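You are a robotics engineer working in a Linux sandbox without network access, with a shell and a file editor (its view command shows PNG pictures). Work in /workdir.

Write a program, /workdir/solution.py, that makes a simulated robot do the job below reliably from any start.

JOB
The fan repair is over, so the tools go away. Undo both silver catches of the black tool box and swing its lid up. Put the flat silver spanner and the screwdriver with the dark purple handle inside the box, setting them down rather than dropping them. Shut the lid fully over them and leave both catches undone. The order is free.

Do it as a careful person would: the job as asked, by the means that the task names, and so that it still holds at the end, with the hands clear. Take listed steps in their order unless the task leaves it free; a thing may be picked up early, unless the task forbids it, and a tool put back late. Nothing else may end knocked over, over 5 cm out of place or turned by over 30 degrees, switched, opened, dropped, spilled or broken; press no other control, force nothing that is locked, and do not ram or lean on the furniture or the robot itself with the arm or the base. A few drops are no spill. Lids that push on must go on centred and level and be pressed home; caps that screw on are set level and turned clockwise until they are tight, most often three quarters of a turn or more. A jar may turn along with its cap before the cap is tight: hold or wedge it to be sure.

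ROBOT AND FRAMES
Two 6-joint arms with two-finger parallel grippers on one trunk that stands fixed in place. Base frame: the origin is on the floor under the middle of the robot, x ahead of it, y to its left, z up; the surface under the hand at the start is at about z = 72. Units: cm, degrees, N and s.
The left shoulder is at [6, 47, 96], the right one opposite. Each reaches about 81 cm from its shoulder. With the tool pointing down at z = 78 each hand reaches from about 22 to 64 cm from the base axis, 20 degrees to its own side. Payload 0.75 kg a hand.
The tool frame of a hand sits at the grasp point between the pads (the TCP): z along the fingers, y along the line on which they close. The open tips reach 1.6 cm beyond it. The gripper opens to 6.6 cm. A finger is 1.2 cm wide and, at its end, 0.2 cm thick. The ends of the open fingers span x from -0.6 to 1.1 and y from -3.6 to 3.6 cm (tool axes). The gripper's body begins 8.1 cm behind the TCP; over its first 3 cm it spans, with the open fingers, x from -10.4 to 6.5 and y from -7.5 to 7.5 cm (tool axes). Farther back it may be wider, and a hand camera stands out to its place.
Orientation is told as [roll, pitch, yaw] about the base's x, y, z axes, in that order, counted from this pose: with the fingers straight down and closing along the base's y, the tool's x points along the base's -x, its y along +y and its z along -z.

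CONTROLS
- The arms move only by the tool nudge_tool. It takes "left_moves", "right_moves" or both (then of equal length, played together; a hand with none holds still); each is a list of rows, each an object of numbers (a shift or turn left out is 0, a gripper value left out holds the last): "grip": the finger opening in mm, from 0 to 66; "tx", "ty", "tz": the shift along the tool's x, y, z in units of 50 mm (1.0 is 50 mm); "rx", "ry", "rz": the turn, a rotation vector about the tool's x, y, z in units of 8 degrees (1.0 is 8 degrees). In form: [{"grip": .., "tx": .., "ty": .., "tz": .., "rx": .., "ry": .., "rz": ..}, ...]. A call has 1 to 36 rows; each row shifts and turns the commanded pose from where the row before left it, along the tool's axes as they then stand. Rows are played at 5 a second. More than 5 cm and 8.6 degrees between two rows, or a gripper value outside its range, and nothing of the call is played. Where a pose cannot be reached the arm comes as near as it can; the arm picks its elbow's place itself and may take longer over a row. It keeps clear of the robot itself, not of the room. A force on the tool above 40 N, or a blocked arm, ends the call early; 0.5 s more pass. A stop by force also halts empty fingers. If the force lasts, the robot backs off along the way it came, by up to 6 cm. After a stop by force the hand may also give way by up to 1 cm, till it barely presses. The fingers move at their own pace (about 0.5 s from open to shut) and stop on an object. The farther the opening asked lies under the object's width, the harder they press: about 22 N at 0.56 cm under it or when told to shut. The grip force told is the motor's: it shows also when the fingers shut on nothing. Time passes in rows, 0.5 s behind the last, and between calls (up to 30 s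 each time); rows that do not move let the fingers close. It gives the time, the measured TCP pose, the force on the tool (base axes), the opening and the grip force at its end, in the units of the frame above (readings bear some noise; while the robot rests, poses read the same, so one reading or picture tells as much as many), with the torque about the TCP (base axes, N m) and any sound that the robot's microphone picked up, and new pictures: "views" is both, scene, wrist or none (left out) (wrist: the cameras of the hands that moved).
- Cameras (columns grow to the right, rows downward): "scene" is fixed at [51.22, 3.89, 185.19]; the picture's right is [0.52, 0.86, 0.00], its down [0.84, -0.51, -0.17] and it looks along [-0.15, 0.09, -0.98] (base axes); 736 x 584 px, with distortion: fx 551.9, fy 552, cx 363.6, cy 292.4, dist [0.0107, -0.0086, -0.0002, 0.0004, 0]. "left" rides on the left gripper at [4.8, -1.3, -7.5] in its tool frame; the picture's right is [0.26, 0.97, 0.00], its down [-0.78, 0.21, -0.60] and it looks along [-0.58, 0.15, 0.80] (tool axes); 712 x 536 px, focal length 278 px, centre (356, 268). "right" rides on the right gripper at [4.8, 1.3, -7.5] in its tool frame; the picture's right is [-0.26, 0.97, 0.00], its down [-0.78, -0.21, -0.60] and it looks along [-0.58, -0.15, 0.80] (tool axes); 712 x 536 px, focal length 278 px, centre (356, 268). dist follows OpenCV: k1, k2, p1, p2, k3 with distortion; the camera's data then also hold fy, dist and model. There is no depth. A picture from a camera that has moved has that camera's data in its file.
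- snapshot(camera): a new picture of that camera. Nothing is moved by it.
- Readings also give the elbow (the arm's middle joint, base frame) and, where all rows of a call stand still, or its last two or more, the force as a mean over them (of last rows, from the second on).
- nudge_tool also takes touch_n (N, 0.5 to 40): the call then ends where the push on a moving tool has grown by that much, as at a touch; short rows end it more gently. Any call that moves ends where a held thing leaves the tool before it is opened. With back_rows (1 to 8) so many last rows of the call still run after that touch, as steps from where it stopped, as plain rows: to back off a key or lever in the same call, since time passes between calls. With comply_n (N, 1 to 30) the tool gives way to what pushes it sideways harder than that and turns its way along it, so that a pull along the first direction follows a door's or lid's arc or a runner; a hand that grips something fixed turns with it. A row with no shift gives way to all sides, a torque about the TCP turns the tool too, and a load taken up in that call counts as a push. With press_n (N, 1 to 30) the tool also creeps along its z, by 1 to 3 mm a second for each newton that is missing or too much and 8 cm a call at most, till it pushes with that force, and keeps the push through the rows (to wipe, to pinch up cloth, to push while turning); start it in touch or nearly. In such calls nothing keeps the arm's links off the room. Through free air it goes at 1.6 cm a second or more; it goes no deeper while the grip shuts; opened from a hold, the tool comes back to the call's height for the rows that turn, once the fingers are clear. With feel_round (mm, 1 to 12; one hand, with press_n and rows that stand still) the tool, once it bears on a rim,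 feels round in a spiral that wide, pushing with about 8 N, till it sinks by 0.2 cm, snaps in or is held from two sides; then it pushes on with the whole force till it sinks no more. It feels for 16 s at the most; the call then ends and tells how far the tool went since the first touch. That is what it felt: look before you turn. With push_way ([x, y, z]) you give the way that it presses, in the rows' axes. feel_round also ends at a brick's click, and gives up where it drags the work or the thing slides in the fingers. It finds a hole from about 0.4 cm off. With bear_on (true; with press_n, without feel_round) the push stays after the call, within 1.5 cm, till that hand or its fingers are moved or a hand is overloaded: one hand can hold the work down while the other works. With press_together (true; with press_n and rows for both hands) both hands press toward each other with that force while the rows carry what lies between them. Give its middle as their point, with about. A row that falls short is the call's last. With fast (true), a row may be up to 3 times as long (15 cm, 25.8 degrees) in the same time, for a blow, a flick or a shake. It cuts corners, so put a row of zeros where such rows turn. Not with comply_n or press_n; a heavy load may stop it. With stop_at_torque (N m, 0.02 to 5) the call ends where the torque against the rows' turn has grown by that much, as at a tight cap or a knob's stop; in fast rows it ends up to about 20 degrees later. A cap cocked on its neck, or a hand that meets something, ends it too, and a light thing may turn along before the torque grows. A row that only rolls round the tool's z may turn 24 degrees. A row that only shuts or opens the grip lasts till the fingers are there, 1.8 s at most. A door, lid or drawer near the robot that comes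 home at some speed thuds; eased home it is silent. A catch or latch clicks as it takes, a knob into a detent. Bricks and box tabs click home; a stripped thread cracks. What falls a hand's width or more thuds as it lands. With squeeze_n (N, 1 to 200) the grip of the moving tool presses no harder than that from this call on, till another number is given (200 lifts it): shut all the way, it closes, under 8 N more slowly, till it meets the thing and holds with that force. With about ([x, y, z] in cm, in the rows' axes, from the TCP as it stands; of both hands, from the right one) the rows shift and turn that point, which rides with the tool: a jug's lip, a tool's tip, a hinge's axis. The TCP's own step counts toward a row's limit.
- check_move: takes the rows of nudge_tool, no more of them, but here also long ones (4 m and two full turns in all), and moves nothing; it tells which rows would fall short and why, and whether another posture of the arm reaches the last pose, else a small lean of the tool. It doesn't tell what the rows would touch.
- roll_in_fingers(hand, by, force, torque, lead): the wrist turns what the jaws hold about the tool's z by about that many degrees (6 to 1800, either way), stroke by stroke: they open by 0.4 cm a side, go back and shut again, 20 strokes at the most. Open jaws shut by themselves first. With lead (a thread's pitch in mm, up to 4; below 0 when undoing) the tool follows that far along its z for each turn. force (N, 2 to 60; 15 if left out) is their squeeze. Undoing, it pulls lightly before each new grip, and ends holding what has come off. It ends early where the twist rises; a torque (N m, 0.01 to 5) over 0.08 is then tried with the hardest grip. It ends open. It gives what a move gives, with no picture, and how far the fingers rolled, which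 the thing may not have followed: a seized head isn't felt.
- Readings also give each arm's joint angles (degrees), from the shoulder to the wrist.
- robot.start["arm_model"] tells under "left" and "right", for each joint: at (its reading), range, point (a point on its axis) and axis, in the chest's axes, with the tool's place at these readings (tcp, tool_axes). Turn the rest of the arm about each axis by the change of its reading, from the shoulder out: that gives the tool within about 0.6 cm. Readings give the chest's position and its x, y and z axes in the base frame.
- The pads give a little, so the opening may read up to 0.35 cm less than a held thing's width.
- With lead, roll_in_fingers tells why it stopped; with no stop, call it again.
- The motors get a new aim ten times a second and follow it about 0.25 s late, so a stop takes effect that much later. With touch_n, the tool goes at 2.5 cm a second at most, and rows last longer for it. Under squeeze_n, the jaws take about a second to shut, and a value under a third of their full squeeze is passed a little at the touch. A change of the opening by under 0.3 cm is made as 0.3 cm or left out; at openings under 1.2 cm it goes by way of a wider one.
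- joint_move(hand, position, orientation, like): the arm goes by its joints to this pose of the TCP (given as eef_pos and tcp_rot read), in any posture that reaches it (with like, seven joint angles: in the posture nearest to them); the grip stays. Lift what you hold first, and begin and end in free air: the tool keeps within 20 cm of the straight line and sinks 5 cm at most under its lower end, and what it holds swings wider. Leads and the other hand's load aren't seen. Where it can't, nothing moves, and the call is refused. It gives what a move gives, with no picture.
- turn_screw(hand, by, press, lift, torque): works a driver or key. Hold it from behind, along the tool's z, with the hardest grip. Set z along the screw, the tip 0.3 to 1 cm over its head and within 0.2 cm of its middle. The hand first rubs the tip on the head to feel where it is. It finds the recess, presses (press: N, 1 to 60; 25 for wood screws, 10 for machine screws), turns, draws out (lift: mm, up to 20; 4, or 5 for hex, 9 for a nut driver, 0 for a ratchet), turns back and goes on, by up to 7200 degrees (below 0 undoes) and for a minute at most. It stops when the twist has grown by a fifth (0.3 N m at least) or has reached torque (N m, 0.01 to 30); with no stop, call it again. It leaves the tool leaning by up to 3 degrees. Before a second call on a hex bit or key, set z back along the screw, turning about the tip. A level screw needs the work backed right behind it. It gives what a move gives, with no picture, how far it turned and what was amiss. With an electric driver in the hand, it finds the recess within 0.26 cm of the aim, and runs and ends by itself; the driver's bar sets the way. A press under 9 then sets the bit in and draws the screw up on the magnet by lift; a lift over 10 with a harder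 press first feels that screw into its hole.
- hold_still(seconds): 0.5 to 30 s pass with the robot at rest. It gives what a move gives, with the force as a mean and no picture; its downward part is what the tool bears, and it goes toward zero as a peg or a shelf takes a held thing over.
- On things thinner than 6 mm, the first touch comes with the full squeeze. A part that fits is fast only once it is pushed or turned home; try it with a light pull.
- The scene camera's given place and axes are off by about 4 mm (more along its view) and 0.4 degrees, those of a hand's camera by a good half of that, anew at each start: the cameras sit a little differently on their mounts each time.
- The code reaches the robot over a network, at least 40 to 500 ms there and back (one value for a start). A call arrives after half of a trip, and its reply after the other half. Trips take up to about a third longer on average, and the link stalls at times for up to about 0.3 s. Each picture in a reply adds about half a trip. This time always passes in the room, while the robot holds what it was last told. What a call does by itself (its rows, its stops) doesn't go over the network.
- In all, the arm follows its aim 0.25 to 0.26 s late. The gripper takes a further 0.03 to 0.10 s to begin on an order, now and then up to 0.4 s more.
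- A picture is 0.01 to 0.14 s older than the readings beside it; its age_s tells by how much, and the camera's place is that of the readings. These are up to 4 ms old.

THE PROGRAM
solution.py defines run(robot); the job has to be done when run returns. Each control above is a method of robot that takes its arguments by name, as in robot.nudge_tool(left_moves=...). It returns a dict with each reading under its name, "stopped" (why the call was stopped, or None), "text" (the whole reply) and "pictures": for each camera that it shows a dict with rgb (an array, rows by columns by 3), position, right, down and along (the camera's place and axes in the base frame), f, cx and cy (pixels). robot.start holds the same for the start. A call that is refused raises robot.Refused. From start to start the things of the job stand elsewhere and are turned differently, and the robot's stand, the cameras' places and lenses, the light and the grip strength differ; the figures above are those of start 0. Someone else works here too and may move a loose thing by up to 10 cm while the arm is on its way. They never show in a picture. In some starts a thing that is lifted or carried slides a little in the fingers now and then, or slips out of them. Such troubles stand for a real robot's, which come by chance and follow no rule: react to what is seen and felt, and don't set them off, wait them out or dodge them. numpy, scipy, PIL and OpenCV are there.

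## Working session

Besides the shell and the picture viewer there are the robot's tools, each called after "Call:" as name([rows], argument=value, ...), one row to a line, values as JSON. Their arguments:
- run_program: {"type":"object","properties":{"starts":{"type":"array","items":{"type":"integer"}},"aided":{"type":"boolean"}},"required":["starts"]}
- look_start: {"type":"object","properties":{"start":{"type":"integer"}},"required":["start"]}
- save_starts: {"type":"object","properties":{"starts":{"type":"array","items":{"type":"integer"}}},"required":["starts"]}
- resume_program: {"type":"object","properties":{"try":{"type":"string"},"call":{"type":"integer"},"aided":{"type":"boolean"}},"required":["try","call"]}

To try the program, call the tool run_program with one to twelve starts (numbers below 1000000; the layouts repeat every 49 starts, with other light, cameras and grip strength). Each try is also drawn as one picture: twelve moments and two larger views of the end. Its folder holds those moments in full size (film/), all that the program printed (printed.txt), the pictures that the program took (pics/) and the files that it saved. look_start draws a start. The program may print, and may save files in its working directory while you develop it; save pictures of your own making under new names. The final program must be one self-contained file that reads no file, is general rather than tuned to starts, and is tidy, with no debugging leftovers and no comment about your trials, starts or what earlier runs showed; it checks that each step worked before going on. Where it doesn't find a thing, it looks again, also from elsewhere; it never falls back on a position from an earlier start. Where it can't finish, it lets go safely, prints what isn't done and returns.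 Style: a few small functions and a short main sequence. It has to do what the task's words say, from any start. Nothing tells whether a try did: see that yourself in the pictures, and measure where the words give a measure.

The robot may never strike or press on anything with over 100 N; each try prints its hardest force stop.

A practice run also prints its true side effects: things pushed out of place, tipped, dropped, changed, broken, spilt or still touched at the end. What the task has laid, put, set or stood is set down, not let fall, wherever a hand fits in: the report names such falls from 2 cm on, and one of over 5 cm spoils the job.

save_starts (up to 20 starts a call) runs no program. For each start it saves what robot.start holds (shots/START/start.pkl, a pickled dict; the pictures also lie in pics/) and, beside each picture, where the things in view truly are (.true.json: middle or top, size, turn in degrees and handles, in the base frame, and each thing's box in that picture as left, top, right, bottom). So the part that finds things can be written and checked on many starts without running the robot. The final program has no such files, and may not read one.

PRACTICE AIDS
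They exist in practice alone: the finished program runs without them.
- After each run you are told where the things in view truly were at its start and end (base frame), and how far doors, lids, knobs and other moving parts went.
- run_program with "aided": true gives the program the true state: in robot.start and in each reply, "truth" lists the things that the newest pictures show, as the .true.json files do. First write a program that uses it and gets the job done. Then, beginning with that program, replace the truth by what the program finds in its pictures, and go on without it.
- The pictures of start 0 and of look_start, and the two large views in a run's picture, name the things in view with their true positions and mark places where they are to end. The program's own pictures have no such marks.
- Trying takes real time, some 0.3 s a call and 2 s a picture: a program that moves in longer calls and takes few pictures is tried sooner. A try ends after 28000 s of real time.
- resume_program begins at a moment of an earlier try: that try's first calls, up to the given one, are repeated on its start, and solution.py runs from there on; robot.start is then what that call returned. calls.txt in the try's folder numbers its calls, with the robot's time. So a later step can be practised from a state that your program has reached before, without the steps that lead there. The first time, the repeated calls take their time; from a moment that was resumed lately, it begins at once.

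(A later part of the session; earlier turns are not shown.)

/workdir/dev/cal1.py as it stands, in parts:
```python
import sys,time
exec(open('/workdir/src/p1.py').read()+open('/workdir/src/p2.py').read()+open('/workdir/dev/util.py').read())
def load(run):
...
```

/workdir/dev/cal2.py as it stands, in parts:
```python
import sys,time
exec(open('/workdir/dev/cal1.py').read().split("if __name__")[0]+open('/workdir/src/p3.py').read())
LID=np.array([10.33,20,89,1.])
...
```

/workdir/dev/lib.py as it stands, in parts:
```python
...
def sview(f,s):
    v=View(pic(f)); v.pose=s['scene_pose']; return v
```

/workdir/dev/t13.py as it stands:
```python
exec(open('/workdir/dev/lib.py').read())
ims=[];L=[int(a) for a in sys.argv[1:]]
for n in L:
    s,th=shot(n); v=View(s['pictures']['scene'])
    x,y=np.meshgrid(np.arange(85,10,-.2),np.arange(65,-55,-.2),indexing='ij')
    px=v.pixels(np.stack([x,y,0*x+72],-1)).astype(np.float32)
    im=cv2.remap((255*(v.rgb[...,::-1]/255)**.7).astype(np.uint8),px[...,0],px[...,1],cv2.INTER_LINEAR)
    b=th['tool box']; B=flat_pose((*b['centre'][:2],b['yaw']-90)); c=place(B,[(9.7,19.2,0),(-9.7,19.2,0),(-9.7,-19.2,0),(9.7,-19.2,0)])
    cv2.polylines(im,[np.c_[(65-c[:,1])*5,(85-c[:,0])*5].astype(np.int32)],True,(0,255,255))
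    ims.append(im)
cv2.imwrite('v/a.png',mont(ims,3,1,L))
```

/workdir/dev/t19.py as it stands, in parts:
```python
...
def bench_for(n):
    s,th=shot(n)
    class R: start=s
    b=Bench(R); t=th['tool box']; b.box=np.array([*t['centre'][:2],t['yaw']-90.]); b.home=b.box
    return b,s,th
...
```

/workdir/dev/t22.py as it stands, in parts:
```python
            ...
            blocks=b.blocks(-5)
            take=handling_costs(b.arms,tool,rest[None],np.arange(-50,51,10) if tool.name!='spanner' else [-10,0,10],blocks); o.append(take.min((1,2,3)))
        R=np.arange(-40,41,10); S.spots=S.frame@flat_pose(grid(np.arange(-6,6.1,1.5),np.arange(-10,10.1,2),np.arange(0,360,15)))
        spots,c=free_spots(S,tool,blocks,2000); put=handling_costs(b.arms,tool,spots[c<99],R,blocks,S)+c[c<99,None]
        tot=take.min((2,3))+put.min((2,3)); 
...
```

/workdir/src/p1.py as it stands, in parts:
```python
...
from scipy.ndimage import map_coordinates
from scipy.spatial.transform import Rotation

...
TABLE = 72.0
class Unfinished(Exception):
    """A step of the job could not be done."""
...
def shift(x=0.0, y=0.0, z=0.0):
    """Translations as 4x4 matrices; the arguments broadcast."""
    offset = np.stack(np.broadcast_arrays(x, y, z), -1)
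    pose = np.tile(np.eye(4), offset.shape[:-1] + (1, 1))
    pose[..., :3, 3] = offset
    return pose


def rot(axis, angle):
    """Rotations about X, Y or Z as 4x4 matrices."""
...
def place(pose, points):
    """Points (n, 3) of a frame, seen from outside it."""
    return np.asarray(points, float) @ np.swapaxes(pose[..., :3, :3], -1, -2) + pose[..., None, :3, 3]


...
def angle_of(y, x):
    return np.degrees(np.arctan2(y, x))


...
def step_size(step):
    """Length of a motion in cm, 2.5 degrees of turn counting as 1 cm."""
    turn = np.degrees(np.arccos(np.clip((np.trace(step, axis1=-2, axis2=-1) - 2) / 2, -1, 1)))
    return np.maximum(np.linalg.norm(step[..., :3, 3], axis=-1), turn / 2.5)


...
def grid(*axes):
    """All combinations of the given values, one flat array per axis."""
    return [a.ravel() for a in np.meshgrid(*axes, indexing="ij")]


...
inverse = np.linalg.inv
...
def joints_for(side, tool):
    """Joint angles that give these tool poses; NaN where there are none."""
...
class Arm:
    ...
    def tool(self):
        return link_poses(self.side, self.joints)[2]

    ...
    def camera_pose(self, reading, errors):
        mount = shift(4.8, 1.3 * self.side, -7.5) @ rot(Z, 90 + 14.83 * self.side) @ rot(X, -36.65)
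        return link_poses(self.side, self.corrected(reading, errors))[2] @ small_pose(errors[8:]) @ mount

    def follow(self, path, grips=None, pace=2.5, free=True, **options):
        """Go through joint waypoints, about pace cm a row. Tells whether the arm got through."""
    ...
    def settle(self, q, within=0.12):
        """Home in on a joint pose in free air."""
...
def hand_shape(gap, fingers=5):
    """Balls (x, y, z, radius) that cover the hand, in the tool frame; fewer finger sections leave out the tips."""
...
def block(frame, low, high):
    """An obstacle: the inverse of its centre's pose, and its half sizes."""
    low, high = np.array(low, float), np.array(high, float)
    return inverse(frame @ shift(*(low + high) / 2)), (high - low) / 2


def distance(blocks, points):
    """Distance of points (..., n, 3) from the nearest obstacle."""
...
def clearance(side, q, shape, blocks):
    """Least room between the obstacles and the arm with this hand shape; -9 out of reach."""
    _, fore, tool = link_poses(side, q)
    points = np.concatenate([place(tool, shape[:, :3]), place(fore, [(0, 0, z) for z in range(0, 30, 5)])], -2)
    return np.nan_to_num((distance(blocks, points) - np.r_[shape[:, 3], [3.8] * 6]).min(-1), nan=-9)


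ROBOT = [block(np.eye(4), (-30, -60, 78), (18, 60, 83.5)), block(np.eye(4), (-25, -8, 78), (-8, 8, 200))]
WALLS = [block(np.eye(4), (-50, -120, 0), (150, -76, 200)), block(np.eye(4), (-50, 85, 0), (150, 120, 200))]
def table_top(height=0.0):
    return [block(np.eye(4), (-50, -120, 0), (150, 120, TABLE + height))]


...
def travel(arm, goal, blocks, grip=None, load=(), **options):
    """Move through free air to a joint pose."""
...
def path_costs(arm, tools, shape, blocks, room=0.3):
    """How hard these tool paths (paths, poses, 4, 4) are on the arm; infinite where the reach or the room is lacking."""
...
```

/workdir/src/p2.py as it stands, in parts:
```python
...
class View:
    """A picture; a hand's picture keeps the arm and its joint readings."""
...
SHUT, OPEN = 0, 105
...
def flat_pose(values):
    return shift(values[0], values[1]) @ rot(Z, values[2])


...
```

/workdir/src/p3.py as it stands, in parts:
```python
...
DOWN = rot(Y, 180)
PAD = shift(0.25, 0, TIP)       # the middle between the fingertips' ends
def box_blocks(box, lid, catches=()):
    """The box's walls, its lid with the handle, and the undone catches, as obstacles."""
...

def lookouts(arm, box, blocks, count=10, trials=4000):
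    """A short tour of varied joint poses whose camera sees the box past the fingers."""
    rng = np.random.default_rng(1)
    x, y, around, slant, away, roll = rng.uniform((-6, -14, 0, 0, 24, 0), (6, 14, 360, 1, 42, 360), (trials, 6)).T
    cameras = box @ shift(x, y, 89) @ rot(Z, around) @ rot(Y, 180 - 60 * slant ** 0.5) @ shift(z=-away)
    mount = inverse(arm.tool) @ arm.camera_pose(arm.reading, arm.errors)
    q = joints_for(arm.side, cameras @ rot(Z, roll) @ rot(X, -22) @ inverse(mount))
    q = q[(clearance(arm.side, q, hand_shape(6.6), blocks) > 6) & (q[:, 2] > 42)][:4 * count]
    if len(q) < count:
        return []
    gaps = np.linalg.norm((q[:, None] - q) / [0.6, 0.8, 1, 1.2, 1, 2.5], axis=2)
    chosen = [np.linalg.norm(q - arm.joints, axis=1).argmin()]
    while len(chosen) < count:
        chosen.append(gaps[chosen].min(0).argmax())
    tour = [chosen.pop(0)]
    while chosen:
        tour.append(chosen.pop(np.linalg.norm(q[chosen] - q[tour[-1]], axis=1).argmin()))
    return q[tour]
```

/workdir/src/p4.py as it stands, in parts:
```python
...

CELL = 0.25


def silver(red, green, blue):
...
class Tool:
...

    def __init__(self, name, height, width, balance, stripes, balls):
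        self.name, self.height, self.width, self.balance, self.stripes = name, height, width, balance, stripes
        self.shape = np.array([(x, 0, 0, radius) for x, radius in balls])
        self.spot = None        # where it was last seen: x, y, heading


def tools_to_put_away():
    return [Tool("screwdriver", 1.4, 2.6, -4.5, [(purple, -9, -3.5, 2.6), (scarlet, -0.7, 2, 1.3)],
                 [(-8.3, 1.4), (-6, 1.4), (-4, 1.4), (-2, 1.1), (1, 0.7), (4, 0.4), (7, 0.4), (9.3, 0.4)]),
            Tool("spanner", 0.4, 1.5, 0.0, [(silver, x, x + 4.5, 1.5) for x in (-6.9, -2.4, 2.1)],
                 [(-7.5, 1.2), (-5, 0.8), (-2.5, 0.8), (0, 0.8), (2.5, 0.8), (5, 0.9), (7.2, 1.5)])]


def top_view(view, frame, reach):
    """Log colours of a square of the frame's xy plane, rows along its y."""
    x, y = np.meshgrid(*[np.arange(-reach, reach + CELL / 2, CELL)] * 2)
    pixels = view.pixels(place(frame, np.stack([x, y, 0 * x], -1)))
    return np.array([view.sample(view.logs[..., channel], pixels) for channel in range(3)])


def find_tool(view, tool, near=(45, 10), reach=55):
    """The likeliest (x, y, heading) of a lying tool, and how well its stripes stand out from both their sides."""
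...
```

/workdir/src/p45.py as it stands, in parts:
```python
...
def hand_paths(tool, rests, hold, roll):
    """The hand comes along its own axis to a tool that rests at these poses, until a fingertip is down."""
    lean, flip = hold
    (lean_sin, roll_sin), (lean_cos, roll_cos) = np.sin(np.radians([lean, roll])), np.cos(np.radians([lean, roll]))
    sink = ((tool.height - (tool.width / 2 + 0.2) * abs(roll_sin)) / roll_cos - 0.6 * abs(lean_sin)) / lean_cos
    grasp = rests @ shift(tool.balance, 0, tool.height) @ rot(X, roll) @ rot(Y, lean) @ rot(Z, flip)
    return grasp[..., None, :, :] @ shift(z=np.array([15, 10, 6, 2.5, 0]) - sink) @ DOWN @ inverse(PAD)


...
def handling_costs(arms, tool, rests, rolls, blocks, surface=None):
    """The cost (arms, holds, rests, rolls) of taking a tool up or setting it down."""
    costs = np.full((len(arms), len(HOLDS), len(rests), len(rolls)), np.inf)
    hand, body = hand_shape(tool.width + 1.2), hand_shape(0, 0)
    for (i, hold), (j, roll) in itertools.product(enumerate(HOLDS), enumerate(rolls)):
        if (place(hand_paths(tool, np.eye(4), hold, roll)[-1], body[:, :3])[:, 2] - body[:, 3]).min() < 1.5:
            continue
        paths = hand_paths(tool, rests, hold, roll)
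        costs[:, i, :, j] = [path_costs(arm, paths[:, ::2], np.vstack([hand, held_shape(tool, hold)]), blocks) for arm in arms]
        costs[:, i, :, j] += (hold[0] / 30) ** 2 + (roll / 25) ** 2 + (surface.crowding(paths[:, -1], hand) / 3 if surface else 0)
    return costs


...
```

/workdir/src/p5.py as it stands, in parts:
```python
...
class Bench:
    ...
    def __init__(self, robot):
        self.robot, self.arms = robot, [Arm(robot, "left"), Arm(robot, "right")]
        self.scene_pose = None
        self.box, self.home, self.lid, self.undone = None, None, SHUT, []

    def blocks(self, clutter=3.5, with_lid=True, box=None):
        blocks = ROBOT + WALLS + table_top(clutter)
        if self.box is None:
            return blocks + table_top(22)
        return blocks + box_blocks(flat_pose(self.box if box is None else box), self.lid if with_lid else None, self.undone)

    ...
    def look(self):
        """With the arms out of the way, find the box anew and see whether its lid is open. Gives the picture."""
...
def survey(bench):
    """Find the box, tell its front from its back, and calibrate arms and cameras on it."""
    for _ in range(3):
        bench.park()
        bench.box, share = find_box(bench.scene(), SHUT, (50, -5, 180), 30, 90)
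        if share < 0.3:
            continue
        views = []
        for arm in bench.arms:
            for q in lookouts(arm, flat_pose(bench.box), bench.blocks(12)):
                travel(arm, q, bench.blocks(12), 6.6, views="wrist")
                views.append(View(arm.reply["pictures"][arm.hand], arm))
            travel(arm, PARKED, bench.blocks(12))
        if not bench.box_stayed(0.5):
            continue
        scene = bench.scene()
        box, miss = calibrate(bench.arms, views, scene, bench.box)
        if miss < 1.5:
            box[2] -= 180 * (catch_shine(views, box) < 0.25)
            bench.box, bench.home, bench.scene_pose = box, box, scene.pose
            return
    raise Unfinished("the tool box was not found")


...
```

```bash
cd /workdir && python - <<'E'
s=open('src/p45.py').read()
s=s.replace('''    return grasp[..., None, :, :] @ shift(z=np.array([15, 10, 6, 2.5, 0]) - sink) @ DOWN @ inverse(PAD)''','''    return shift(z=[13, 9, 6, 2.5, 0]) @ grasp[..., None, :, :] @ shift(z=-sink) @ DOWN @ inverse(PAD)''').replace("The hand comes along its own axis to a tool","The hand comes straight down to a tool").replace("hand_shape(tool.width + 1.2)","hand_shape(tool.width + 1.6)")
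open('src/p45.py','w').write(s)
E
sed -i 's/np.arange(-50,51,10) if/np.arange(-40,41,5) if/; s/blocks,2000)/blocks,500)/' dev/t22.py
(python dev/t22.py 2 6 12 14 16 21 > /tmp/a.txt & python dev/t22.py 24 26 29 33 35  > /tmp/b.txt; wait); cat /tmp/a.txt /tmp/b.txt; python dev/t13.py 2 24 26 29 16 20
```

```text
2 scre take [1.81 2.08] [inf inf] [inf inf] put [4.54 0.97] tot inf 500 6.5s
     l [-10 180] 30 at [-3.  4.] 75 crowd 0.0
     r [10  0] 10 at [-1.5  6. ] 90 crowd 0.0
2 span take [0.55  inf] [0.55  inf] [0.55  inf] put [3.69 1.37] tot 5.8 500 5.5s
     l [-20   0] -10 at [ 0. -2.] 150 crowd 0.0
     r [-10   0] -10 at [-3.  2.] -120 crowd 0.4
6 scre take [1.58 1.97] [1.58 1.97] [inf inf] put [5.01 7.71] tot inf 500 7.4s
     l [-10   0] 0 at [-1.5  6. ] -90 crowd 0.5
     r [-10   0] 10 at [ 3. -6.] 60 crowd 3.6
6 span take [0.6 inf] [0.6 inf] [0.6 inf] put [4.67 8.79] tot 5.5 500 6.0s
     l [-20   0] 0 at [0. 8.] -90 crowd 0.0
     r [-30   0] -30 at [ 0. -2.] 150 crowd 0.0
12 scre take [1.83 1.99] [1.83 1.99] [inf inf] put [3.14 7.79] tot inf 500 7.8s
     l [-20   0] -20 at [ 1.5 -2. ] -45 crowd 0.0
     r [-10   0] 10 at [ 3. -6.] 60 crowd 3.6
12 span take [0.62  inf] [0.62  inf] [0.62  inf] put [3.53 8.59] tot 4.7 500 6.5s
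     l [-20   0] 0 at [0. 4.] -90 crowd 0.4
     r [-30   0] -30 at [ 1.5 -2. ] 135 crowd 0.9
14 scre take [1.67 1.75] [inf inf] [inf inf] put [5.41 0.97] tot inf 500 6.4s
     l [-30   0] 10 at [-1.5  4. ] 90 crowd 1.2
     r [10  0] 10 at [-1.5  6. ] 90 crowd 0.0
14 span take [0.62  inf] [0.62  inf] [0.62  inf] put [4.05 1.58] tot 5.3 500 5.5s
     l [-20   0] -10 at [ 0. -2.] 150 crowd 0.0
     r [  0 180] -10 at [-1.5  4. ] -90 crowd 0.4
16 scre take [1.49 1.87] [1.49 1.87] [inf inf] put [2.52 9.95] tot inf 500 7.5s
     l [-20   0] -20 at [ 1.5 -2. ] -45 crowd 0.0
     r [-30   0] 0 at [-0. -4.] 90 crowd 2.9
16 span take [ 1. inf] [ 1. inf] [ 1. inf] put [2.73 9.96] tot 3.8 500 6.0s
     l [-20   0] -20 at [-0.  0.] -30 crowd 0.0
     r [-30   0] 0 at [-0. -8.] 90 crowd 4.0
21 scre take [0.45  inf] [0.45  inf] [0.45  inf] put [8.69 6.64] tot 9.7 500 3.4s
     l [-20   0] 30 at [-1.5  2. ] 75 crowd 1.9
     r [20  0] 20 at [-1.5  8. ] 90 crowd 0.0
21 span take [0.5 inf] [0.5 inf] [0.5 inf] put [6.41 5.75] tot 9.2 500 2.3s
     l [ 30 180] 20 at [0. 0.] -30 crowd 0.0
     r [0 0] -20 at [-3. 10.] -60 crowd 1.4
24 scre take [2.17 2.02] [2.17 2.02] [inf inf] put [3.58 4.91] tot inf 500 7.9s
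     l [20  0] 0 at [-1.5  8. ] 90 crowd 0.0
     r [-40   0] 10 at [-1.5  6. ] 90 crowd 0.0
24 span take [0.5 inf] [0.5 inf] [0.5 inf] put [3.52 3.88] tot 4.5 500 6.5s
     l [-20   0] 0 at [0. 6.] -90 crowd 0.1
     r [-20   0] -20 at [ 0. -2.] 150 crowd 0.0
26 scre take [ inf 0.66] [ inf 0.66] [inf inf] put [ inf 2.37] tot inf 500 7.7s
     r [-20 180] 10 at [-1.5  6. ] 90 crowd 0.0
26 span take [0.36  inf] [0.36  inf] [0.36  inf] put [ inf 2.47] tot inf 500 6.0s
     r [-10   0] -10 at [0. 0.] 150 crowd 0.0
29 scre take [0.71 2.71] [0.71 2.71] [inf inf] put [6.99 4.75] tot inf 500 7.4s
     l [-30   0] 10 at [-1.5  4. ] -105 crowd 0.9
     r [-30 180] -10 at [0. 6.] 90 crowd 0.0
29 span take [0.39  inf] [0.39  inf] [0.39  inf] put [5.6  5.19] tot 6.9 500 6.0s
     l [-30   0] 0 at [0. 8.] -90 crowd 0.0
     r [10  0] 30 at [0. 0.] -30 crowd 0.0
33 scre take [1.27 1.27] [inf inf] [inf inf] put [12.81  0.92] tot inf 500 5.7s
     l [-30   0] -10 at [-1.5 -4. ] 120 crowd 4.4
     r [10  0] 10 at [-1.5  6. ] 75 crowd 0.0
33 span take [0.32  inf] [0.32  inf] [0.32  inf] put [12.84  1.42] tot 14.1 500 4.7s
     l [-30   0] 10 at [-1.5 -8. ] 105 crowd 4.6
     r [-10 180] -10 at [-3.  2.] -105 crowd 0.4
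35 scre take [1.38 1.28] [inf inf] [inf inf] put [ inf 0.78] tot inf 500 6.2s
     r [  0 180] 10 at [-1.5  6. ] 90 crowd 0.0
35 span take [0.52  inf] [0.52  inf] [0.52  inf] put [ inf 1.18] tot inf 500 5.0s
     r [-10   0] 0 at [0. 0.] 150 crowd 0.0
```

View /workdir/v/a.png

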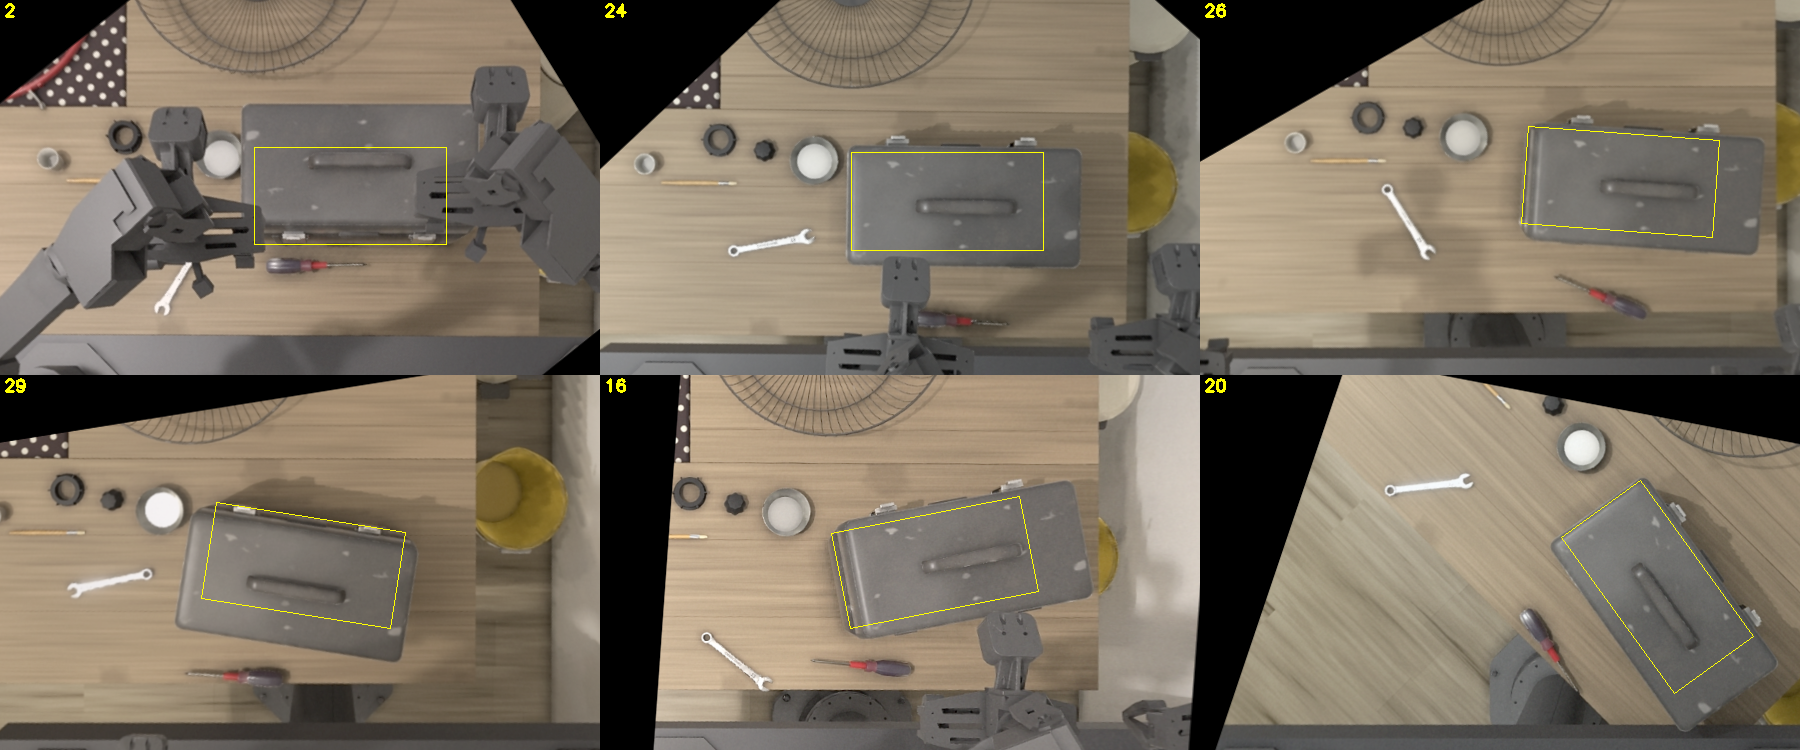

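```bash
cd /workdir && python - <<'E'
s=open('src/p3.py').read()
a=s.index('def lookouts')
s=s[:a]+'''def viewpoints(arm, target, blocks, spread, slant, nearest, farthest):
    """Joint poses in free air whose camera sees a place near the target (x, y, z) past the fingers."""
    draws = np.random.default_rng(1).uniform((-spread, -spread, 0, 0, nearest, 0), (spread, spread, 360, 1, farthest, 360), (6000, 6))
    x, y, around, aslant, away, roll = draws.T
    cameras = shift(*target) @ shift(x, y) @ rot(Z, around) @ rot(Y, 180 - slant * aslant ** 0.5) @ shift(z=-away)
    mount = inverse(arm.tool) @ arm.camera_pose(arm.reading, arm.errors)
    q = joints_for(arm.side, cameras @ rot(Z, roll) @ rot(X, -22) @ inverse(mount))
    return q[clearance(arm.side, q, hand_shape(6.6), blocks) > 2.5]


def lookouts(arm, box, blocks, count=10):
    """A short tour of varied viewpoints round the box."""
    q = viewpoints(arm, (*box[:2], 89), blocks, 10, 60, 24, 42)
    q = q[q[:, 2] > 42][:4 * count]
    if len(q) < count:
        return []
    gaps = np.linalg.norm((q[:, None] - q) / [0.6, 0.8, 1, 1.2, 1, 2.5], axis=2)
    chosen = [np.linalg.norm(q - arm.joints, axis=1).argmin()]
    while len(chosen) < count:
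        chosen.append(gaps[chosen].min(0).argmax())
    tour = [chosen.pop(0)]
    while chosen:
        tour.append(chosen.pop(np.linalg.norm(q[chosen] - q[tour[-1]], axis=1).argmin()))
    return q[tour]


'''
open('src/p3.py','w').write(s)
s=open('src/p5.py').read()
s=s.replace("lookouts(arm, flat_pose(bench.box), bench.blocks(12))","lookouts(arm, bench.box, bench.blocks(15, room=3))")
s=s.replace('''    def blocks(self, clutter=3.5, with_lid=True, box=None):
        blocks = ROBOT + WALLS + table_top(clutter)
        if self.box is None:
            return blocks + table_top(22)
        return''','''    def blocks(self, clutter=3.5, with_lid=True, box=None):
        blocks = ROBOT + WALLS + table_top(clutter)
        if self.box is None:
            return blocks + table_top(22)
        return''')
s=s.replace("bench.blocks(15, room=3)","bench.blocks(20)")
open('src/p5.py','w').write(s)
E
cat > src/p45.py <<'E'
# ---------------------------------------------------------------- paths at the tools

HOLDS = np.transpose(grid(np.arange(-40, 41, 10), [0, 180]))      # the hand's lean along a tool, and its flip
FLOOR = TABLE + 0.4     # inside the box
SET_ASIDE_COST = 4


class Surface:
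    """A level surface: the resting poses that are to be tried on it, and how far its points are from other things."""
    REACH = 55

    def __init__(self, view, frame, rests):
        self.frame, self.rests = frame, rests
        logs = np.nan_to_num(top_view(view, frame, self.REACH))
        light = logs.mean(0)
        tint = logs - light
        usual = np.array([np.median(self.lookup(channel, rests[:, :3, 3])) for channel in tint])
        odd = np.linalg.norm(tint - usual[:, None, None], axis=0) > 0.2
        odd |= cv2.morphologyEx(light, cv2.MORPH_TOPHAT, np.ones((17, 17))) > 0.4
        odd = cv2.morphologyEx(odd.astype(np.uint8), cv2.MORPH_OPEN, np.ones((2, 2)))
        self.room = CELL * cv2.distanceTransform(1 - odd, cv2.DIST_L2, 5)

    def lookup(self, image, points):
        cells = (place(inverse(self.frame), points) + self.REACH) / CELL
        return map_coordinates(image, [cells[..., 1], cells[..., 0]], order=1, mode="nearest")

    def crowding(self, poses, shape):
        """How deep a shape at these poses reaches into other things; tall things count as rare."""
        points = place(poses, shape[:, :3])
        likely = np.clip(1.5 - (points[..., 2] - shape[:, 3] - self.frame[2, 3]) / 6, 0, 1)
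        return (likely * np.maximum(shape[:, 3] + 0.7 - self.lookup(self.room, points), 0)).sum(-1)

    def free_rests(self, tool, blocks, count):
        """The least crowded resting poses in which the tool fits between the obstacles."""
        poses = self.rests @ shift(z=tool.height)
        fits = (distance(blocks, place(poses, tool.shape[:, :3])) - tool.shape[:, 3]).min(-1) > 0.6
        costs = self.crowding(poses, tool.shape) + np.random.default_rng(2).uniform(0, 0.5, len(poses))
        return self.rests[fits][np.argsort(costs[fits])[:count]]


def hand_paths(tool, rests, hold, roll):
    """The hand comes straight down to a tool that rests at these poses, until a fingertip bears on the surface."""
    lean, flip = hold
    (lean_sin, roll_sin), (lean_cos, roll_cos) = np.sin(np.radians([lean, roll])), np.cos(np.radians([lean, roll]))
    sink = ((tool.height - (tool.width / 2 + 0.2) * abs(roll_sin)) / roll_cos - 0.6 * abs(lean_sin)) / lean_cos
    grasp = rests @ shift(tool.balance, 0, tool.height) @ rot(X, roll) @ rot(Y, lean) @ rot(Z, flip)
    return shift(z=[13, 9, 6, 2.5, -0.2]) @ grasp[..., None, :, :] @ shift(z=-sink) @ DOWN @ inverse(PAD)


def held_shape(tool, hold):
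    """The tool's balls in the frame of the hand that holds it."""
    in_hand = inverse(hand_paths(tool, np.eye(4), hold, 0)[-1]) @ shift(z=tool.height)
    return np.c_[place(in_hand, tool.shape[:, :3]), tool.shape[:, 3]]


class Handling:
    """What it costs to take a tool up or set it down, for each arm, hold and resting pose, at the best roll."""

    def __init__(self, arms, tool, rests, rolls, blocks, surface=None):
        self.rests = rests
        costs = np.full((len(arms), len(HOLDS), len(rests), len(rolls)), np.inf)
        hand, body = hand_shape(tool.opening), hand_shape(0, 0)
        for (i, hold), (j, roll) in itertools.product(enumerate(HOLDS), enumerate(rolls)):
            if (place(hand_paths(tool, np.eye(4), hold, roll)[-1], body[:, :3])[:, 2] - body[:, 3]).min() > 1.5:
                paths, shape = hand_paths(tool, rests, hold, roll), np.vstack([hand, held_shape(tool, hold)])
                costs[:, i, :, j] = [path_costs(arm, paths[:, ::2], shape, blocks) for arm in arms]
                costs[:, i, :, j] += (hold[0] / 30) ** 2 + (roll / 25) ** 2
                if surface:
                    costs[:, i, :, j] += surface.crowding(paths[:, -1], hand) / 3 + surface.crowding(rests, tool.shape)
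        self.costs, self.rolls = costs.min(-1), np.array(rolls)[costs.argmin(-1)]


E
cat > src/p6.py <<'E'
def peer(bench, arm, tool, near, pose):
    """Look for a tool round a place with the hand's camera, from as close to a joint pose as may be."""
    q = viewpoints(arm, (*near[:2], TABLE), bench.blocks(), 1, 25, 23, 32)
    if len(q):
        travel(arm, q[np.linalg.norm(q - pose, axis=1).argmin()], bench.blocks(), 6.6, views="wrist")
        spot, score = find_tool(View(arm.reply["pictures"][arm.hand], arm), tool, near, 22)
        if score > SEEN:
            tool.spot = spot
            return True
    return False


def locate(bench, tool):
    """Find a tool in the scene picture, or else with the hands' cameras. Gives the scene picture."""
    view = bench.look()
    spot, score = find_tool(view, tool)
    if score > SEEN:
        tool.spot = spot
        return view
    places = [bench.box, *itertools.product((28, 42, 56), range(-30, 56, 14))]
    for near in places if tool.spot is None else [tool.spot] + places:
        if any(peer(bench, arm, tool, near, arm.joints) for arm in bench.arms[::1 if near[1] > 0 else -1]):
            return bench.look()
    raise Unfinished(f"the {tool.name} was not found")


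def lies_inside(bench, tool):
    ends = place(inverse(flat_pose(bench.box)) @ flat_pose(tool.spot), tool.shape[:, :3])
    return (abs(ends[:, :2]) < (10.2, 19.7)).all()


def table_surface(bench, view):
    """The part of the table that is sure to be there: between the box and the places where tools have lain."""
    stretch = [(-4, 0, 0), (4, 0, 0)]
    known = [place(flat_pose(bench.home), np.transpose(grid([-9, 9], [-19, 19], [0])))]
    known += [place(flat_pose(spot), stretch) for spot in bench.lain]
    rests = flat_pose(grid(np.arange(22, 60, 2), np.arange(-40, 56, 2), np.arange(0, 360, 20))) @ shift(z=TABLE)
    within = Delaunay(np.vstack(known)[:, :2]).find_simplex(place(rests, stretch)[..., :2]) >= 0
    return Surface(view, shift(40, 8, TABLE), rests[within.all(1)])


def box_surface(bench, view, tool):
    """The floor of the box; what lies on it shows only while the lid is open."""
    frame = flat_pose(bench.box) @ shift(z=FLOOR)
    floor = Surface(view, frame, frame @ flat_pose(grid(np.arange(-6, 6.1), np.arange(-12, 12.1, 1.5), np.arange(0, 360, 15))))
    if bench.lid == SHUT:
        floor.room[:] = 10
    return floor


def next_carry(bench, tool, view):
    """The first of the easiest series of carries into the box: (arm, hold, roll, next resting pose, roll there).

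    A tool is set aside on the table first where that brings it into the other arm's reach, or out of the way of the
    lid or a catch. Gives nothing if the next carry has to wait for the lid to be open."""
    arms, box, here = bench.arms, flat_pose(bench.box), flat_pose(tool.spot)[None] @ shift(z=TABLE)
    now, later = bench.blocks(-5), ROBOT + WALLS + box_blocks(box, OPEN, (-1, 1))
    floor = box_surface(bench, view, tool)
    put = Handling(arms, tool, floor.free_rests(tool, later, 300), np.arange(-30, 31, 10), later, floor)
    into_box = put.costs.min(-1, keepdims=True)
    take = Handling(arms, tool, here, tool.rolls, later)
    costs = take.costs + put.costs
    direct = costs.min()
    if direct > 2 * SET_ASIDE_COST:
        table = table_surface(bench, view)
        rests = table.free_rests(tool, now + later + [block(box, (-11, -21, 0), (11, 21, 90))], 400)
        aside, again = (Handling(arms, tool, rests, [-10, 0, 10], blocks, table) for blocks in (now, later))
        onward = SET_ASIDE_COST + (again.costs + into_box).min((0, 1))
        twice = SET_ASIDE_COST + (aside.costs + (aside.costs + onward).min(-1, keepdims=True)).min((0, 1))
        first = Handling(arms, tool, here, tool.rolls, now)
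        detours = first.costs + aside.costs + np.minimum(onward, twice)
        if detours.min() < direct:
            take, put, costs = first, aside, detours
    if costs.min() == np.inf:
        raise Unfinished(f"the {tool.name} is out of reach")
    if costs.min() == direct and bench.lid == SHUT:
        return None
    best = hand, hold, rest = np.unravel_index(costs.argmin(), costs.shape)
    return arms[hand], HOLDS[hold], take.rolls[hand, hold, 0], put.rests[rest], put.rolls[best]


def come_down(arm, path):
    arm.follow(path[1:-1], pace=1.5)
    arm.settle(path[-2], 0.15)
    arm.follow(path[-1:], pace=0.5, free=False)


def carry(bench, tool, arm, hold, roll, rest, rest_roll):
    """Take a tool up where the hand's camera sees it and set it down at rest. Tells whether it is seen there."""
    def path_to(pose, at_roll):
        return joints_for(arm.side, hand_paths(tool, pose, hold, at_roll))

    planned = flat_pose(tool.spot) @ shift(z=TABLE)
    if not peer(bench, arm, tool, tool.spot, path_to(planned, roll)[0]):
        return False
    seen = flat_pose(tool.spot) @ shift(z=TABLE)
    down = path_to(seen, roll)
    if step_size(inverse(planned) @ seen) > 2.5 or np.isnan(down).any():
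        return False
    travel(arm, down[0], bench.blocks(), tool.opening)
    come_down(arm, down)
    arm.follow(down[-1:], 0, free=False)
    if not tool.held_by(arm):
        arm.follow(down[-1:], tool.opening, free=False)
    arm.follow(down[::-1], pace=1.2)
    if not tool.held_by(arm):
        return False
    down = path_to(rest, rest_roll)
    travel(arm, down[0], bench.blocks(), load=[held_shape(tool, hold)])
    if not tool.held_by(arm):
        return False
    come_down(arm, down)
    arm.follow([arm.joints], tool.opening, pace=0.3, free=False)
    arm.follow(down[-2::-1], pace=1.2)
    tool.spot = np.r_[rest[:2, 3], angle_of(rest[1, 0], rest[0, 0])]
    return peer(bench, arm, tool, tool.spot, arm.joints)


def advance(bench, tool):
    """Bring a tool into the open box; while that is shut, to a place from which it can go in later."""
    for _ in range(8):
        view = locate(bench, tool)
        if lies_inside(bench, tool):
            return
        bench.lain.append(tool.spot)
        step = next_carry(bench, tool, view)
        if step is None or carry(bench, tool, *step) and lies_inside(bench, tool):
            return
    raise Unfinished(f"the {tool.name} could not be carried")


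E
python - <<'E'
s=open('/workdir/src/p4.py').read()
s=s.replace('''    def __init__(self, name, height, width, balance, stripes, balls):
        self.name, self.height, self.width, self.balance, self.stripes = name, height, width, balance, stripes
''','''    def __init__(self, name, height, width, balance, most_roll, stripes, balls):
        self.name, self.height, self.width, self.balance, self.stripes = name, height, width, balance, stripes
        self.opening, self.rolls = width + 1.7, np.arange(-most_roll, most_roll + 1, 5)
''').replace('''x, y, heading

''','''x, y, heading

    def held_by(self, arm):
        return abs(arm.gap - self.width) < 0.75

''',1).replace('1.4, 2.6, -4.5, [','1.4, 2.6, -4.5, 40, [').replace('0.4, 1.5, 0.0, [','0.4, 1.5, 0.0, 10, [').replace("CELL = 0.25\n","CELL = 0.25\nSEEN = 0.42     # the least score of a tool that is really there\n")
open('/workdir/src/p4.py','w').write(s)
s=open('/workdir/src/p1.py').read()
s=s.replace("from scipy.spatial.transform","from scipy.spatial import Delaunay\nfrom scipy.spatial.transform")
open('/workdir/src/p1.py','w').write(s)
s=open('/workdir/src/p5.py').read()
s=s.replace("None, None, SHUT, []\n","None, None, SHUT, []\n        self.lain = []      # spots where tools were seen on the table\n")
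open('/workdir/src/p5.py','w').write(s)
E
cat > dev/t23.py <<'E'
exec(open('/workdir/dev/t21.py').read().split("s=st(")[0])
s=st('runs/017_start0/s3.pkl'); v0=sview('runs/017_start0/pics/072_scene.png',s); box0=s['box']
def contents(B): return [block(B,(-7.6,4.3,72),(-3.6,11.5,79))],[block(B,(1.7,-1,72),(7.4,16.3,73.7)),block(B,(-4.8,-15.8,72),(4.8,-6.2,74.8))]
def spot_of(th,tool):
    t=th['spanner' if tool.name=='spanner' else 'cross-head screwdriver']; return np.array([*t['centre'][:2],t['yaw']])
_bs=box_surface
def box_surface(b,view,tool):
    v=copy.copy(v0); v.pose=flat_pose(b.box)@inverse(flat_pose(box0))@v0.pose
    return _bs(b,v,tool)
for n in map(int,sys.argv[1:]):
    b,s,th=bench_for(n); B=flat_pose(b.box); view=View(s['pictures']['scene']); tools=tools_to_put_away(); t=time.time()
    for tool in tools: tool.spot=spot_of(th,tool); b.lain.append(tool.spot)
    o=[]
    for b.undone,b.lid in (([],SHUT),([-1,1],OPEN)):
      for tool in tools:
        for _ in range(4):
            try: step=next_carry(b,tool,view)
            except Unfinished as e: o.append(f'\n   {e} lid {b.lid}'); break
            if step is None: break
            arm,hold,roll,rest,rr=step; tool.spot=np.r_[rest[:2,3],angle_of(rest[1,0],rest[0,0])]
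            d=f'\n   lid {b.lid} {tool.name[:4]} {arm.hand[0]} {hold} {roll} -> {rr} '
            if lies_inside(b,tool):
                P=inverse(B)@rest; H=hand_paths(tool,rest,hold,rr); sh=np.vstack([hand_shape(tool.opening),held_shape(tool,hold)])
                o.append(d+f"BOX {P[:2,3]} {round(angle_of(P[1,0],P[0,0]))} {np.array([(distance(x,place(H,sh[:,:3]))-sh[:,3]).min() for x in contents(B)])}"); break
            o.append(d+str(tool.spot))
    print(n,'%.0fs'%(time.time()-t),*o,flush=True)
E
(python dev/t23.py $(seq 0 19) > /tmp/a.txt 2>&1 & python dev/t23.py $(seq 20 39) > /tmp/b.txt 2>&1; wait); cat /tmp/a.txt /tmp/b.txt
```

```text
0 22s 
   lid 105 scre r [ 10 180] 5 -> 10 BOX [-2.  6.] 90 [-0.98  0.69] 
   lid 105 span l [-20   0] 0 -> -20 BOX [ 0. -3.] 165 [ 4.14 -0.95]
1 21s 
   lid 105 scre l [-10   0] 20 -> 30 BOX [-2.  3.] 75 [ 1.61 -0.44] 
   lid 105 span l [-20   0] 10 -> -10 BOX [-0.  -1.5] 150 [ 0.78 -0.02]
2 23s 
   lid 0 scre l [10  0] 25 -> -10 [ 32.  26. 160.] 
   lid 105 scre l [-10 180] 5 -> 30 BOX [-2.   4.5] 75 [1.34 0.5 ] 
   lid 105 span l [-10 180] 0 -> 30 BOX [-3.   1.5] 60 [ 1.48 -0.65]
3 16s 
   lid 105 scre r [-10 180] 15 -> 10 BOX [-2.   7.5] 90 [-0.69  0.7 ] 
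   lid 105 span l [-20   0] 0 -> -20 BOX [-0.  -1.5] 150 [ 0.91 -0.07]
4 13s 
   lid 105 scre r [10  0] 15 -> 10 BOX [-2.  6.] 90 [-1.08  0.7 ] 
   lid 105 span l [-20   0] 5 -> -20 BOX [ 0. -3.] 165 [ 4.14 -0.95]
5 19s 
   lid 105 scre r [ 30 180] 5 -> 10 BOX [-2.   4.5] 75 [-1.64  0.79] 
   lid 105 span l [ 20 180] -10 -> 30 BOX [ 0. -3.] -15 [ 4.54 -1.41]
6 27s 
   lid 0 scre l [0 0] -10 -> 10 [28. 24. 80.] 
   lid 105 scre l [-10   0] 0 -> 0 BOX [-3.  6.] -105 [-1.92  0.5 ] 
   lid 105 span l [ 10 180] 5 -> 10 BOX [-2.  10.5] 120 [-1.31 -1.29]
7 29s 
   lid 105 scre r [20  0] -15 -> 10 BOX [-0.  0.] -30 [-1.14  0.16] 
   lid 105 span l [ 10 180] 0 -> 10 [ 28.  16. 100.] 
   lid 105 span r [-30   0] -5 -> -10 BOX [ 1.  -1.5] -30 [-1.58 -0.63]
8 23s 
   lid 105 scre r [-20   0] -25 -> -20 BOX [-1.  -4.5] -75 [-0.56 -0.98] 
   lid 105 span l [-20   0] 10 -> -20 BOX [ 0.  -1.5] 150 [ 0.91 -0.07]
9 28s 
   lid 0 scre l [ 20 180] 10 -> -10 [ 32.  -2. 100.] 
   lid 105 scre r [10  0] -10 -> 10 BOX [-2.  6.] 90 [-1.08  0.7 ] 
   lid 105 span l [-20   0] 10 -> -20 BOX [ 0. -3.] 165 [ 4.14 -0.95]
10 24s 
   lid 0 span l [  0 180] 5 -> 10 [  32.   -4. -120.] 
   lid 105 scre r [  0 180] 25 -> 10 BOX [-2.  6.] 90 [-0.15  0.73] 
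   lid 105 span r [  0 180] 10 -> 10 BOX [-2.  3.] 75 [-0.84  0.28]
11 26s 
   lid 105 scre r [20  0] -30 -> 10 BOX [-2.   4.5] 75 [-1.05  0.84] 
   lid 105 span l [ 20 180] -10 -> 20 BOX [ 0. -3.] -15 [ 4.36 -0.95]
12 25s 
   lid 0 scre l [  0 180] -15 -> -10 [  28.   22. -120.] 
   lid 105 scre l [-20   0] -5 -> -20 BOX [ 1.  -1.5] -45 [-1.75  0.36] 
   lid 105 span l [0 0] -10 -> -10 BOX [-3.  10.5] -60 [-1.79 -0.45]
13 24s 
   lid 105 scre l [-30   0] 10 -> 20 BOX [-2.  3.] 90 [ 1.21 -0.76] 
   lid 105 span l [ 20 180] -10 -> 20 BOX [ 0. -3.] -15 [ 4.36 -0.95]
14 22s 
   lid 0 scre l [0 0] 25 -> -10 [ 34.  36. -80.] 
   lid 105 scre l [-20 180] -15 -> 20 BOX [-2.   4.5] 90 [1.12 0.58] 
   lid 105 span l [ 20 180] 0 -> 10 BOX [ 0.  -1.5] -30 [ 0.93 -0.02]
15 23s 
   lid 105 scre r [ 10 180] 15 -> 10 BOX [-2.  6.] 90 [-0.98  0.69] 
   lid 105 span l [-20   0] 10 -> -30 BOX [ 0. -3.] 165 [ 4.31 -1.41]
16 26s 
   lid 0 scre l [-10 180] -5 -> 0 [ 32.  32. 180.] 
   lid 105 scre l [-20   0] -15 -> -10 BOX [ 2.  -1.5] -45 [-1.59  0.07] 
   lid 105 span l [-20   0] -10 -> -20 BOX [-0.  0.] -30 [-1.33 -0.76]
17 12s 
   lid 105 scre r [ 20 180] 20 -> 20 BOX [-2.  6.] 75 [-1.41  0.56] 
   lid 105 span l [ 40 180] -10 -> -10 BOX [-3. -6.] -60 [ 2.69 -2.46]
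18 18s 
   lid 105 scre r [-10   0] 5 -> -20 BOX [ 1.  -1.5] -45 [-1.68  0.42] 
   lid 105 span l [-20   0] -10 -> -20 BOX [ 0. -3.] 165 [ 4.14 -0.95]
19 15s 
   lid 105 scre l [-10   0] 20 -> 30 BOX [-3.   4.5] 75 [0.54 1.06] 
   lid 105 span l [-20   0] 0 -> -10 BOX [0. 0.] 150 [-0.72 -0.47]
20 33s 
   the screwdriver is out of reach lid 0 
   the spanner is out of reach lid 0 
   the screwdriver is out of reach lid 105 
   the spanner is out of reach lid 105
21 19s 
   lid 105 scre l [-20   0] -10 -> 30 BOX [-2.   1.5] 75 [ 2.4  -1.86] 
   lid 105 span l [ 20 180] 10 -> 20 BOX [ 0. -3.] -15 [ 4.36 -0.95]
22 18s 
   lid 105 scre r [10  0] 0 -> 10 BOX [-2.  6.] 90 [-1.08  0.7 ] 
   lid 105 span l [-20   0] 0 -> -20 BOX [ 0. -3.] 165 [ 4.14 -0.95]
23 18s 
   lid 0 span l [ 20 180] 10 -> -10 [ 36.  -8. 100.] 
   lid 105 scre r [ 10 180] -5 -> 10 BOX [-2.  6.] 90 [-0.98  0.69] 
   lid 105 span r [-10   0] -10 -> -10 BOX [-2.  3.] -105 [-0.64  0.49]
24 29s 
   lid 0 scre l [0 0] -20 -> -10 [ 42.  24. -20.] 
   lid 105 scre l [0 0] 0 -> 0 BOX [-2.   7.5] -105 [-1.77 -0.4 ] 
   lid 105 span l [ 20 180] -5 -> 0 BOX [-1.   4.5] 90 [-1.4  0.3]
25 17s 
   lid 0 span l [-10   0] 0 -> 0 [ 36.   2. -40.] 
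   lid 105 scre r [  0 180] -10 -> -20 BOX [ 1.  -1.5] -45 [-1.63  0.47] 
   lid 105 span r [-10 180] 10 -> -10 BOX [-2.  3.] -105 [-0.61  0.49]
26 41s 
   the screwdriver is out of reach lid 0 
   the spanner is out of reach lid 0 
   the screwdriver is out of reach lid 105 
   the spanner is out of reach lid 105
27 23s 
   lid 105 scre r [ 30 180] -10 -> 0 BOX [0. 0.] -30 [-1.25  0.14] 
   lid 105 span l [ 20 180] 5 -> 20 BOX [-0. -3.] -15 [ 4.36 -0.95]
28 20s 
   lid 0 scre l [10  0] 0 -> -10 [ 40.  30. -20.] 
   lid 105 scre l [-10 180] 20 -> 30 BOX [-3.   4.5] 75 [0.54 1.06] 
   lid 105 span l [10  0] 0 -> -30 BOX [-3.   1.5] -120 [ 1.48 -0.5 ]
29 40s 
   lid 0 scre l [0 0] 15 -> 0 [  44.   38. -100.] 
   lid 105 scre l [-30   0] 0 -> 0 BOX [-3.   4.5] -105 [-1.85  0.5 ] 
   lid 105 span l [-30   0] 0 -> -10 BOX [-1.   7.5] -75 [-1.32 -0.7 ]
30 20s 
   lid 105 scre r [-10   0] 0 -> -10 BOX [1. 6.] -75 [-0.43 -0.64] 
   lid 105 span l [-20   0] 0 -> -20 BOX [ 0. -3.] 165 [ 4.14 -0.95]
31 13s 
   lid 105 scre l [  0 180] 10 -> 30 BOX [-3.  3.] 75 [ 0.64 -0.33] 
   lid 105 span l [-20   0] -10 -> -10 BOX [-0. -0.] 150 [-0.72 -0.47]
32 12s 
   lid 105 scre l [ 20 180] 10 -> -10 BOX [-1.  -4.5] -75 [-0.39 -1.16] 
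   lid 105 span l [-20   0] -5 -> -10 BOX [0. 0.] 150 [-0.72 -0.47]
33 24s 
   lid 0 scre l [0 0] 25 -> 10 [ 52.  26. -80.] 
   the screwdriver is out of reach lid 105 
   the spanner is out of reach lid 105
34 14s 
   lid 105 scre l [0 0] 10 -> 30 BOX [-3.   4.5] 75 [0.57 1.15] 
   lid 105 span l [-10 180] 5 -> 20 BOX [-3.  0.] 75 [ 1.12 -1.22]
35 34s 
   lid 0 scre l [-10   0] 25 -> -10 [38.  8.  0.] 
   lid 0 span l [  0 180] 5 -> -10 [ 34.   6. 100.] 
   lid 105 scre r [-10 180] 20 -> 10 BOX [-2.   7.5] 90 [-0.69  0.7 ] 
   lid 105 span r [-10   0] -10 -> 0 BOX [0. 0.] 150 [-0.8  -0.55]
36 21s 
   lid 105 scre r [-10   0] 0 -> -10 BOX [1. 6.] -75 [-0.43 -0.64] 
   lid 105 span l [-20   0] 5 -> -20 BOX [ 0. -3.] 165 [ 4.14 -0.95]
37 18s 
   lid 105 scre r [10  0] 15 -> 10 BOX [-2.  6.] 90 [-1.08  0.7 ] 
   lid 105 span l [ 20 180] -10 -> 20 BOX [ 0. -3.] -15 [ 4.36 -0.95]
38 15s 
   lid 105 scre r [ 10 180] 5 -> 10 BOX [-2.  6.] 90 [-0.98  0.69] 
   lid 105 span l [10  0] -10 -> -20 BOX [-3.   1.5] -105 [ 0.69 -0.86]
39 20s 
   lid 105 scre r [-10   0] -25 -> -10 BOX [1. 6.] -75 [-0.43 -0.64] 
   lid 105 span l [-20   0] 0 -> -20 BOX [ 0. -3.] 165 [ 4.14 -0.95]
```

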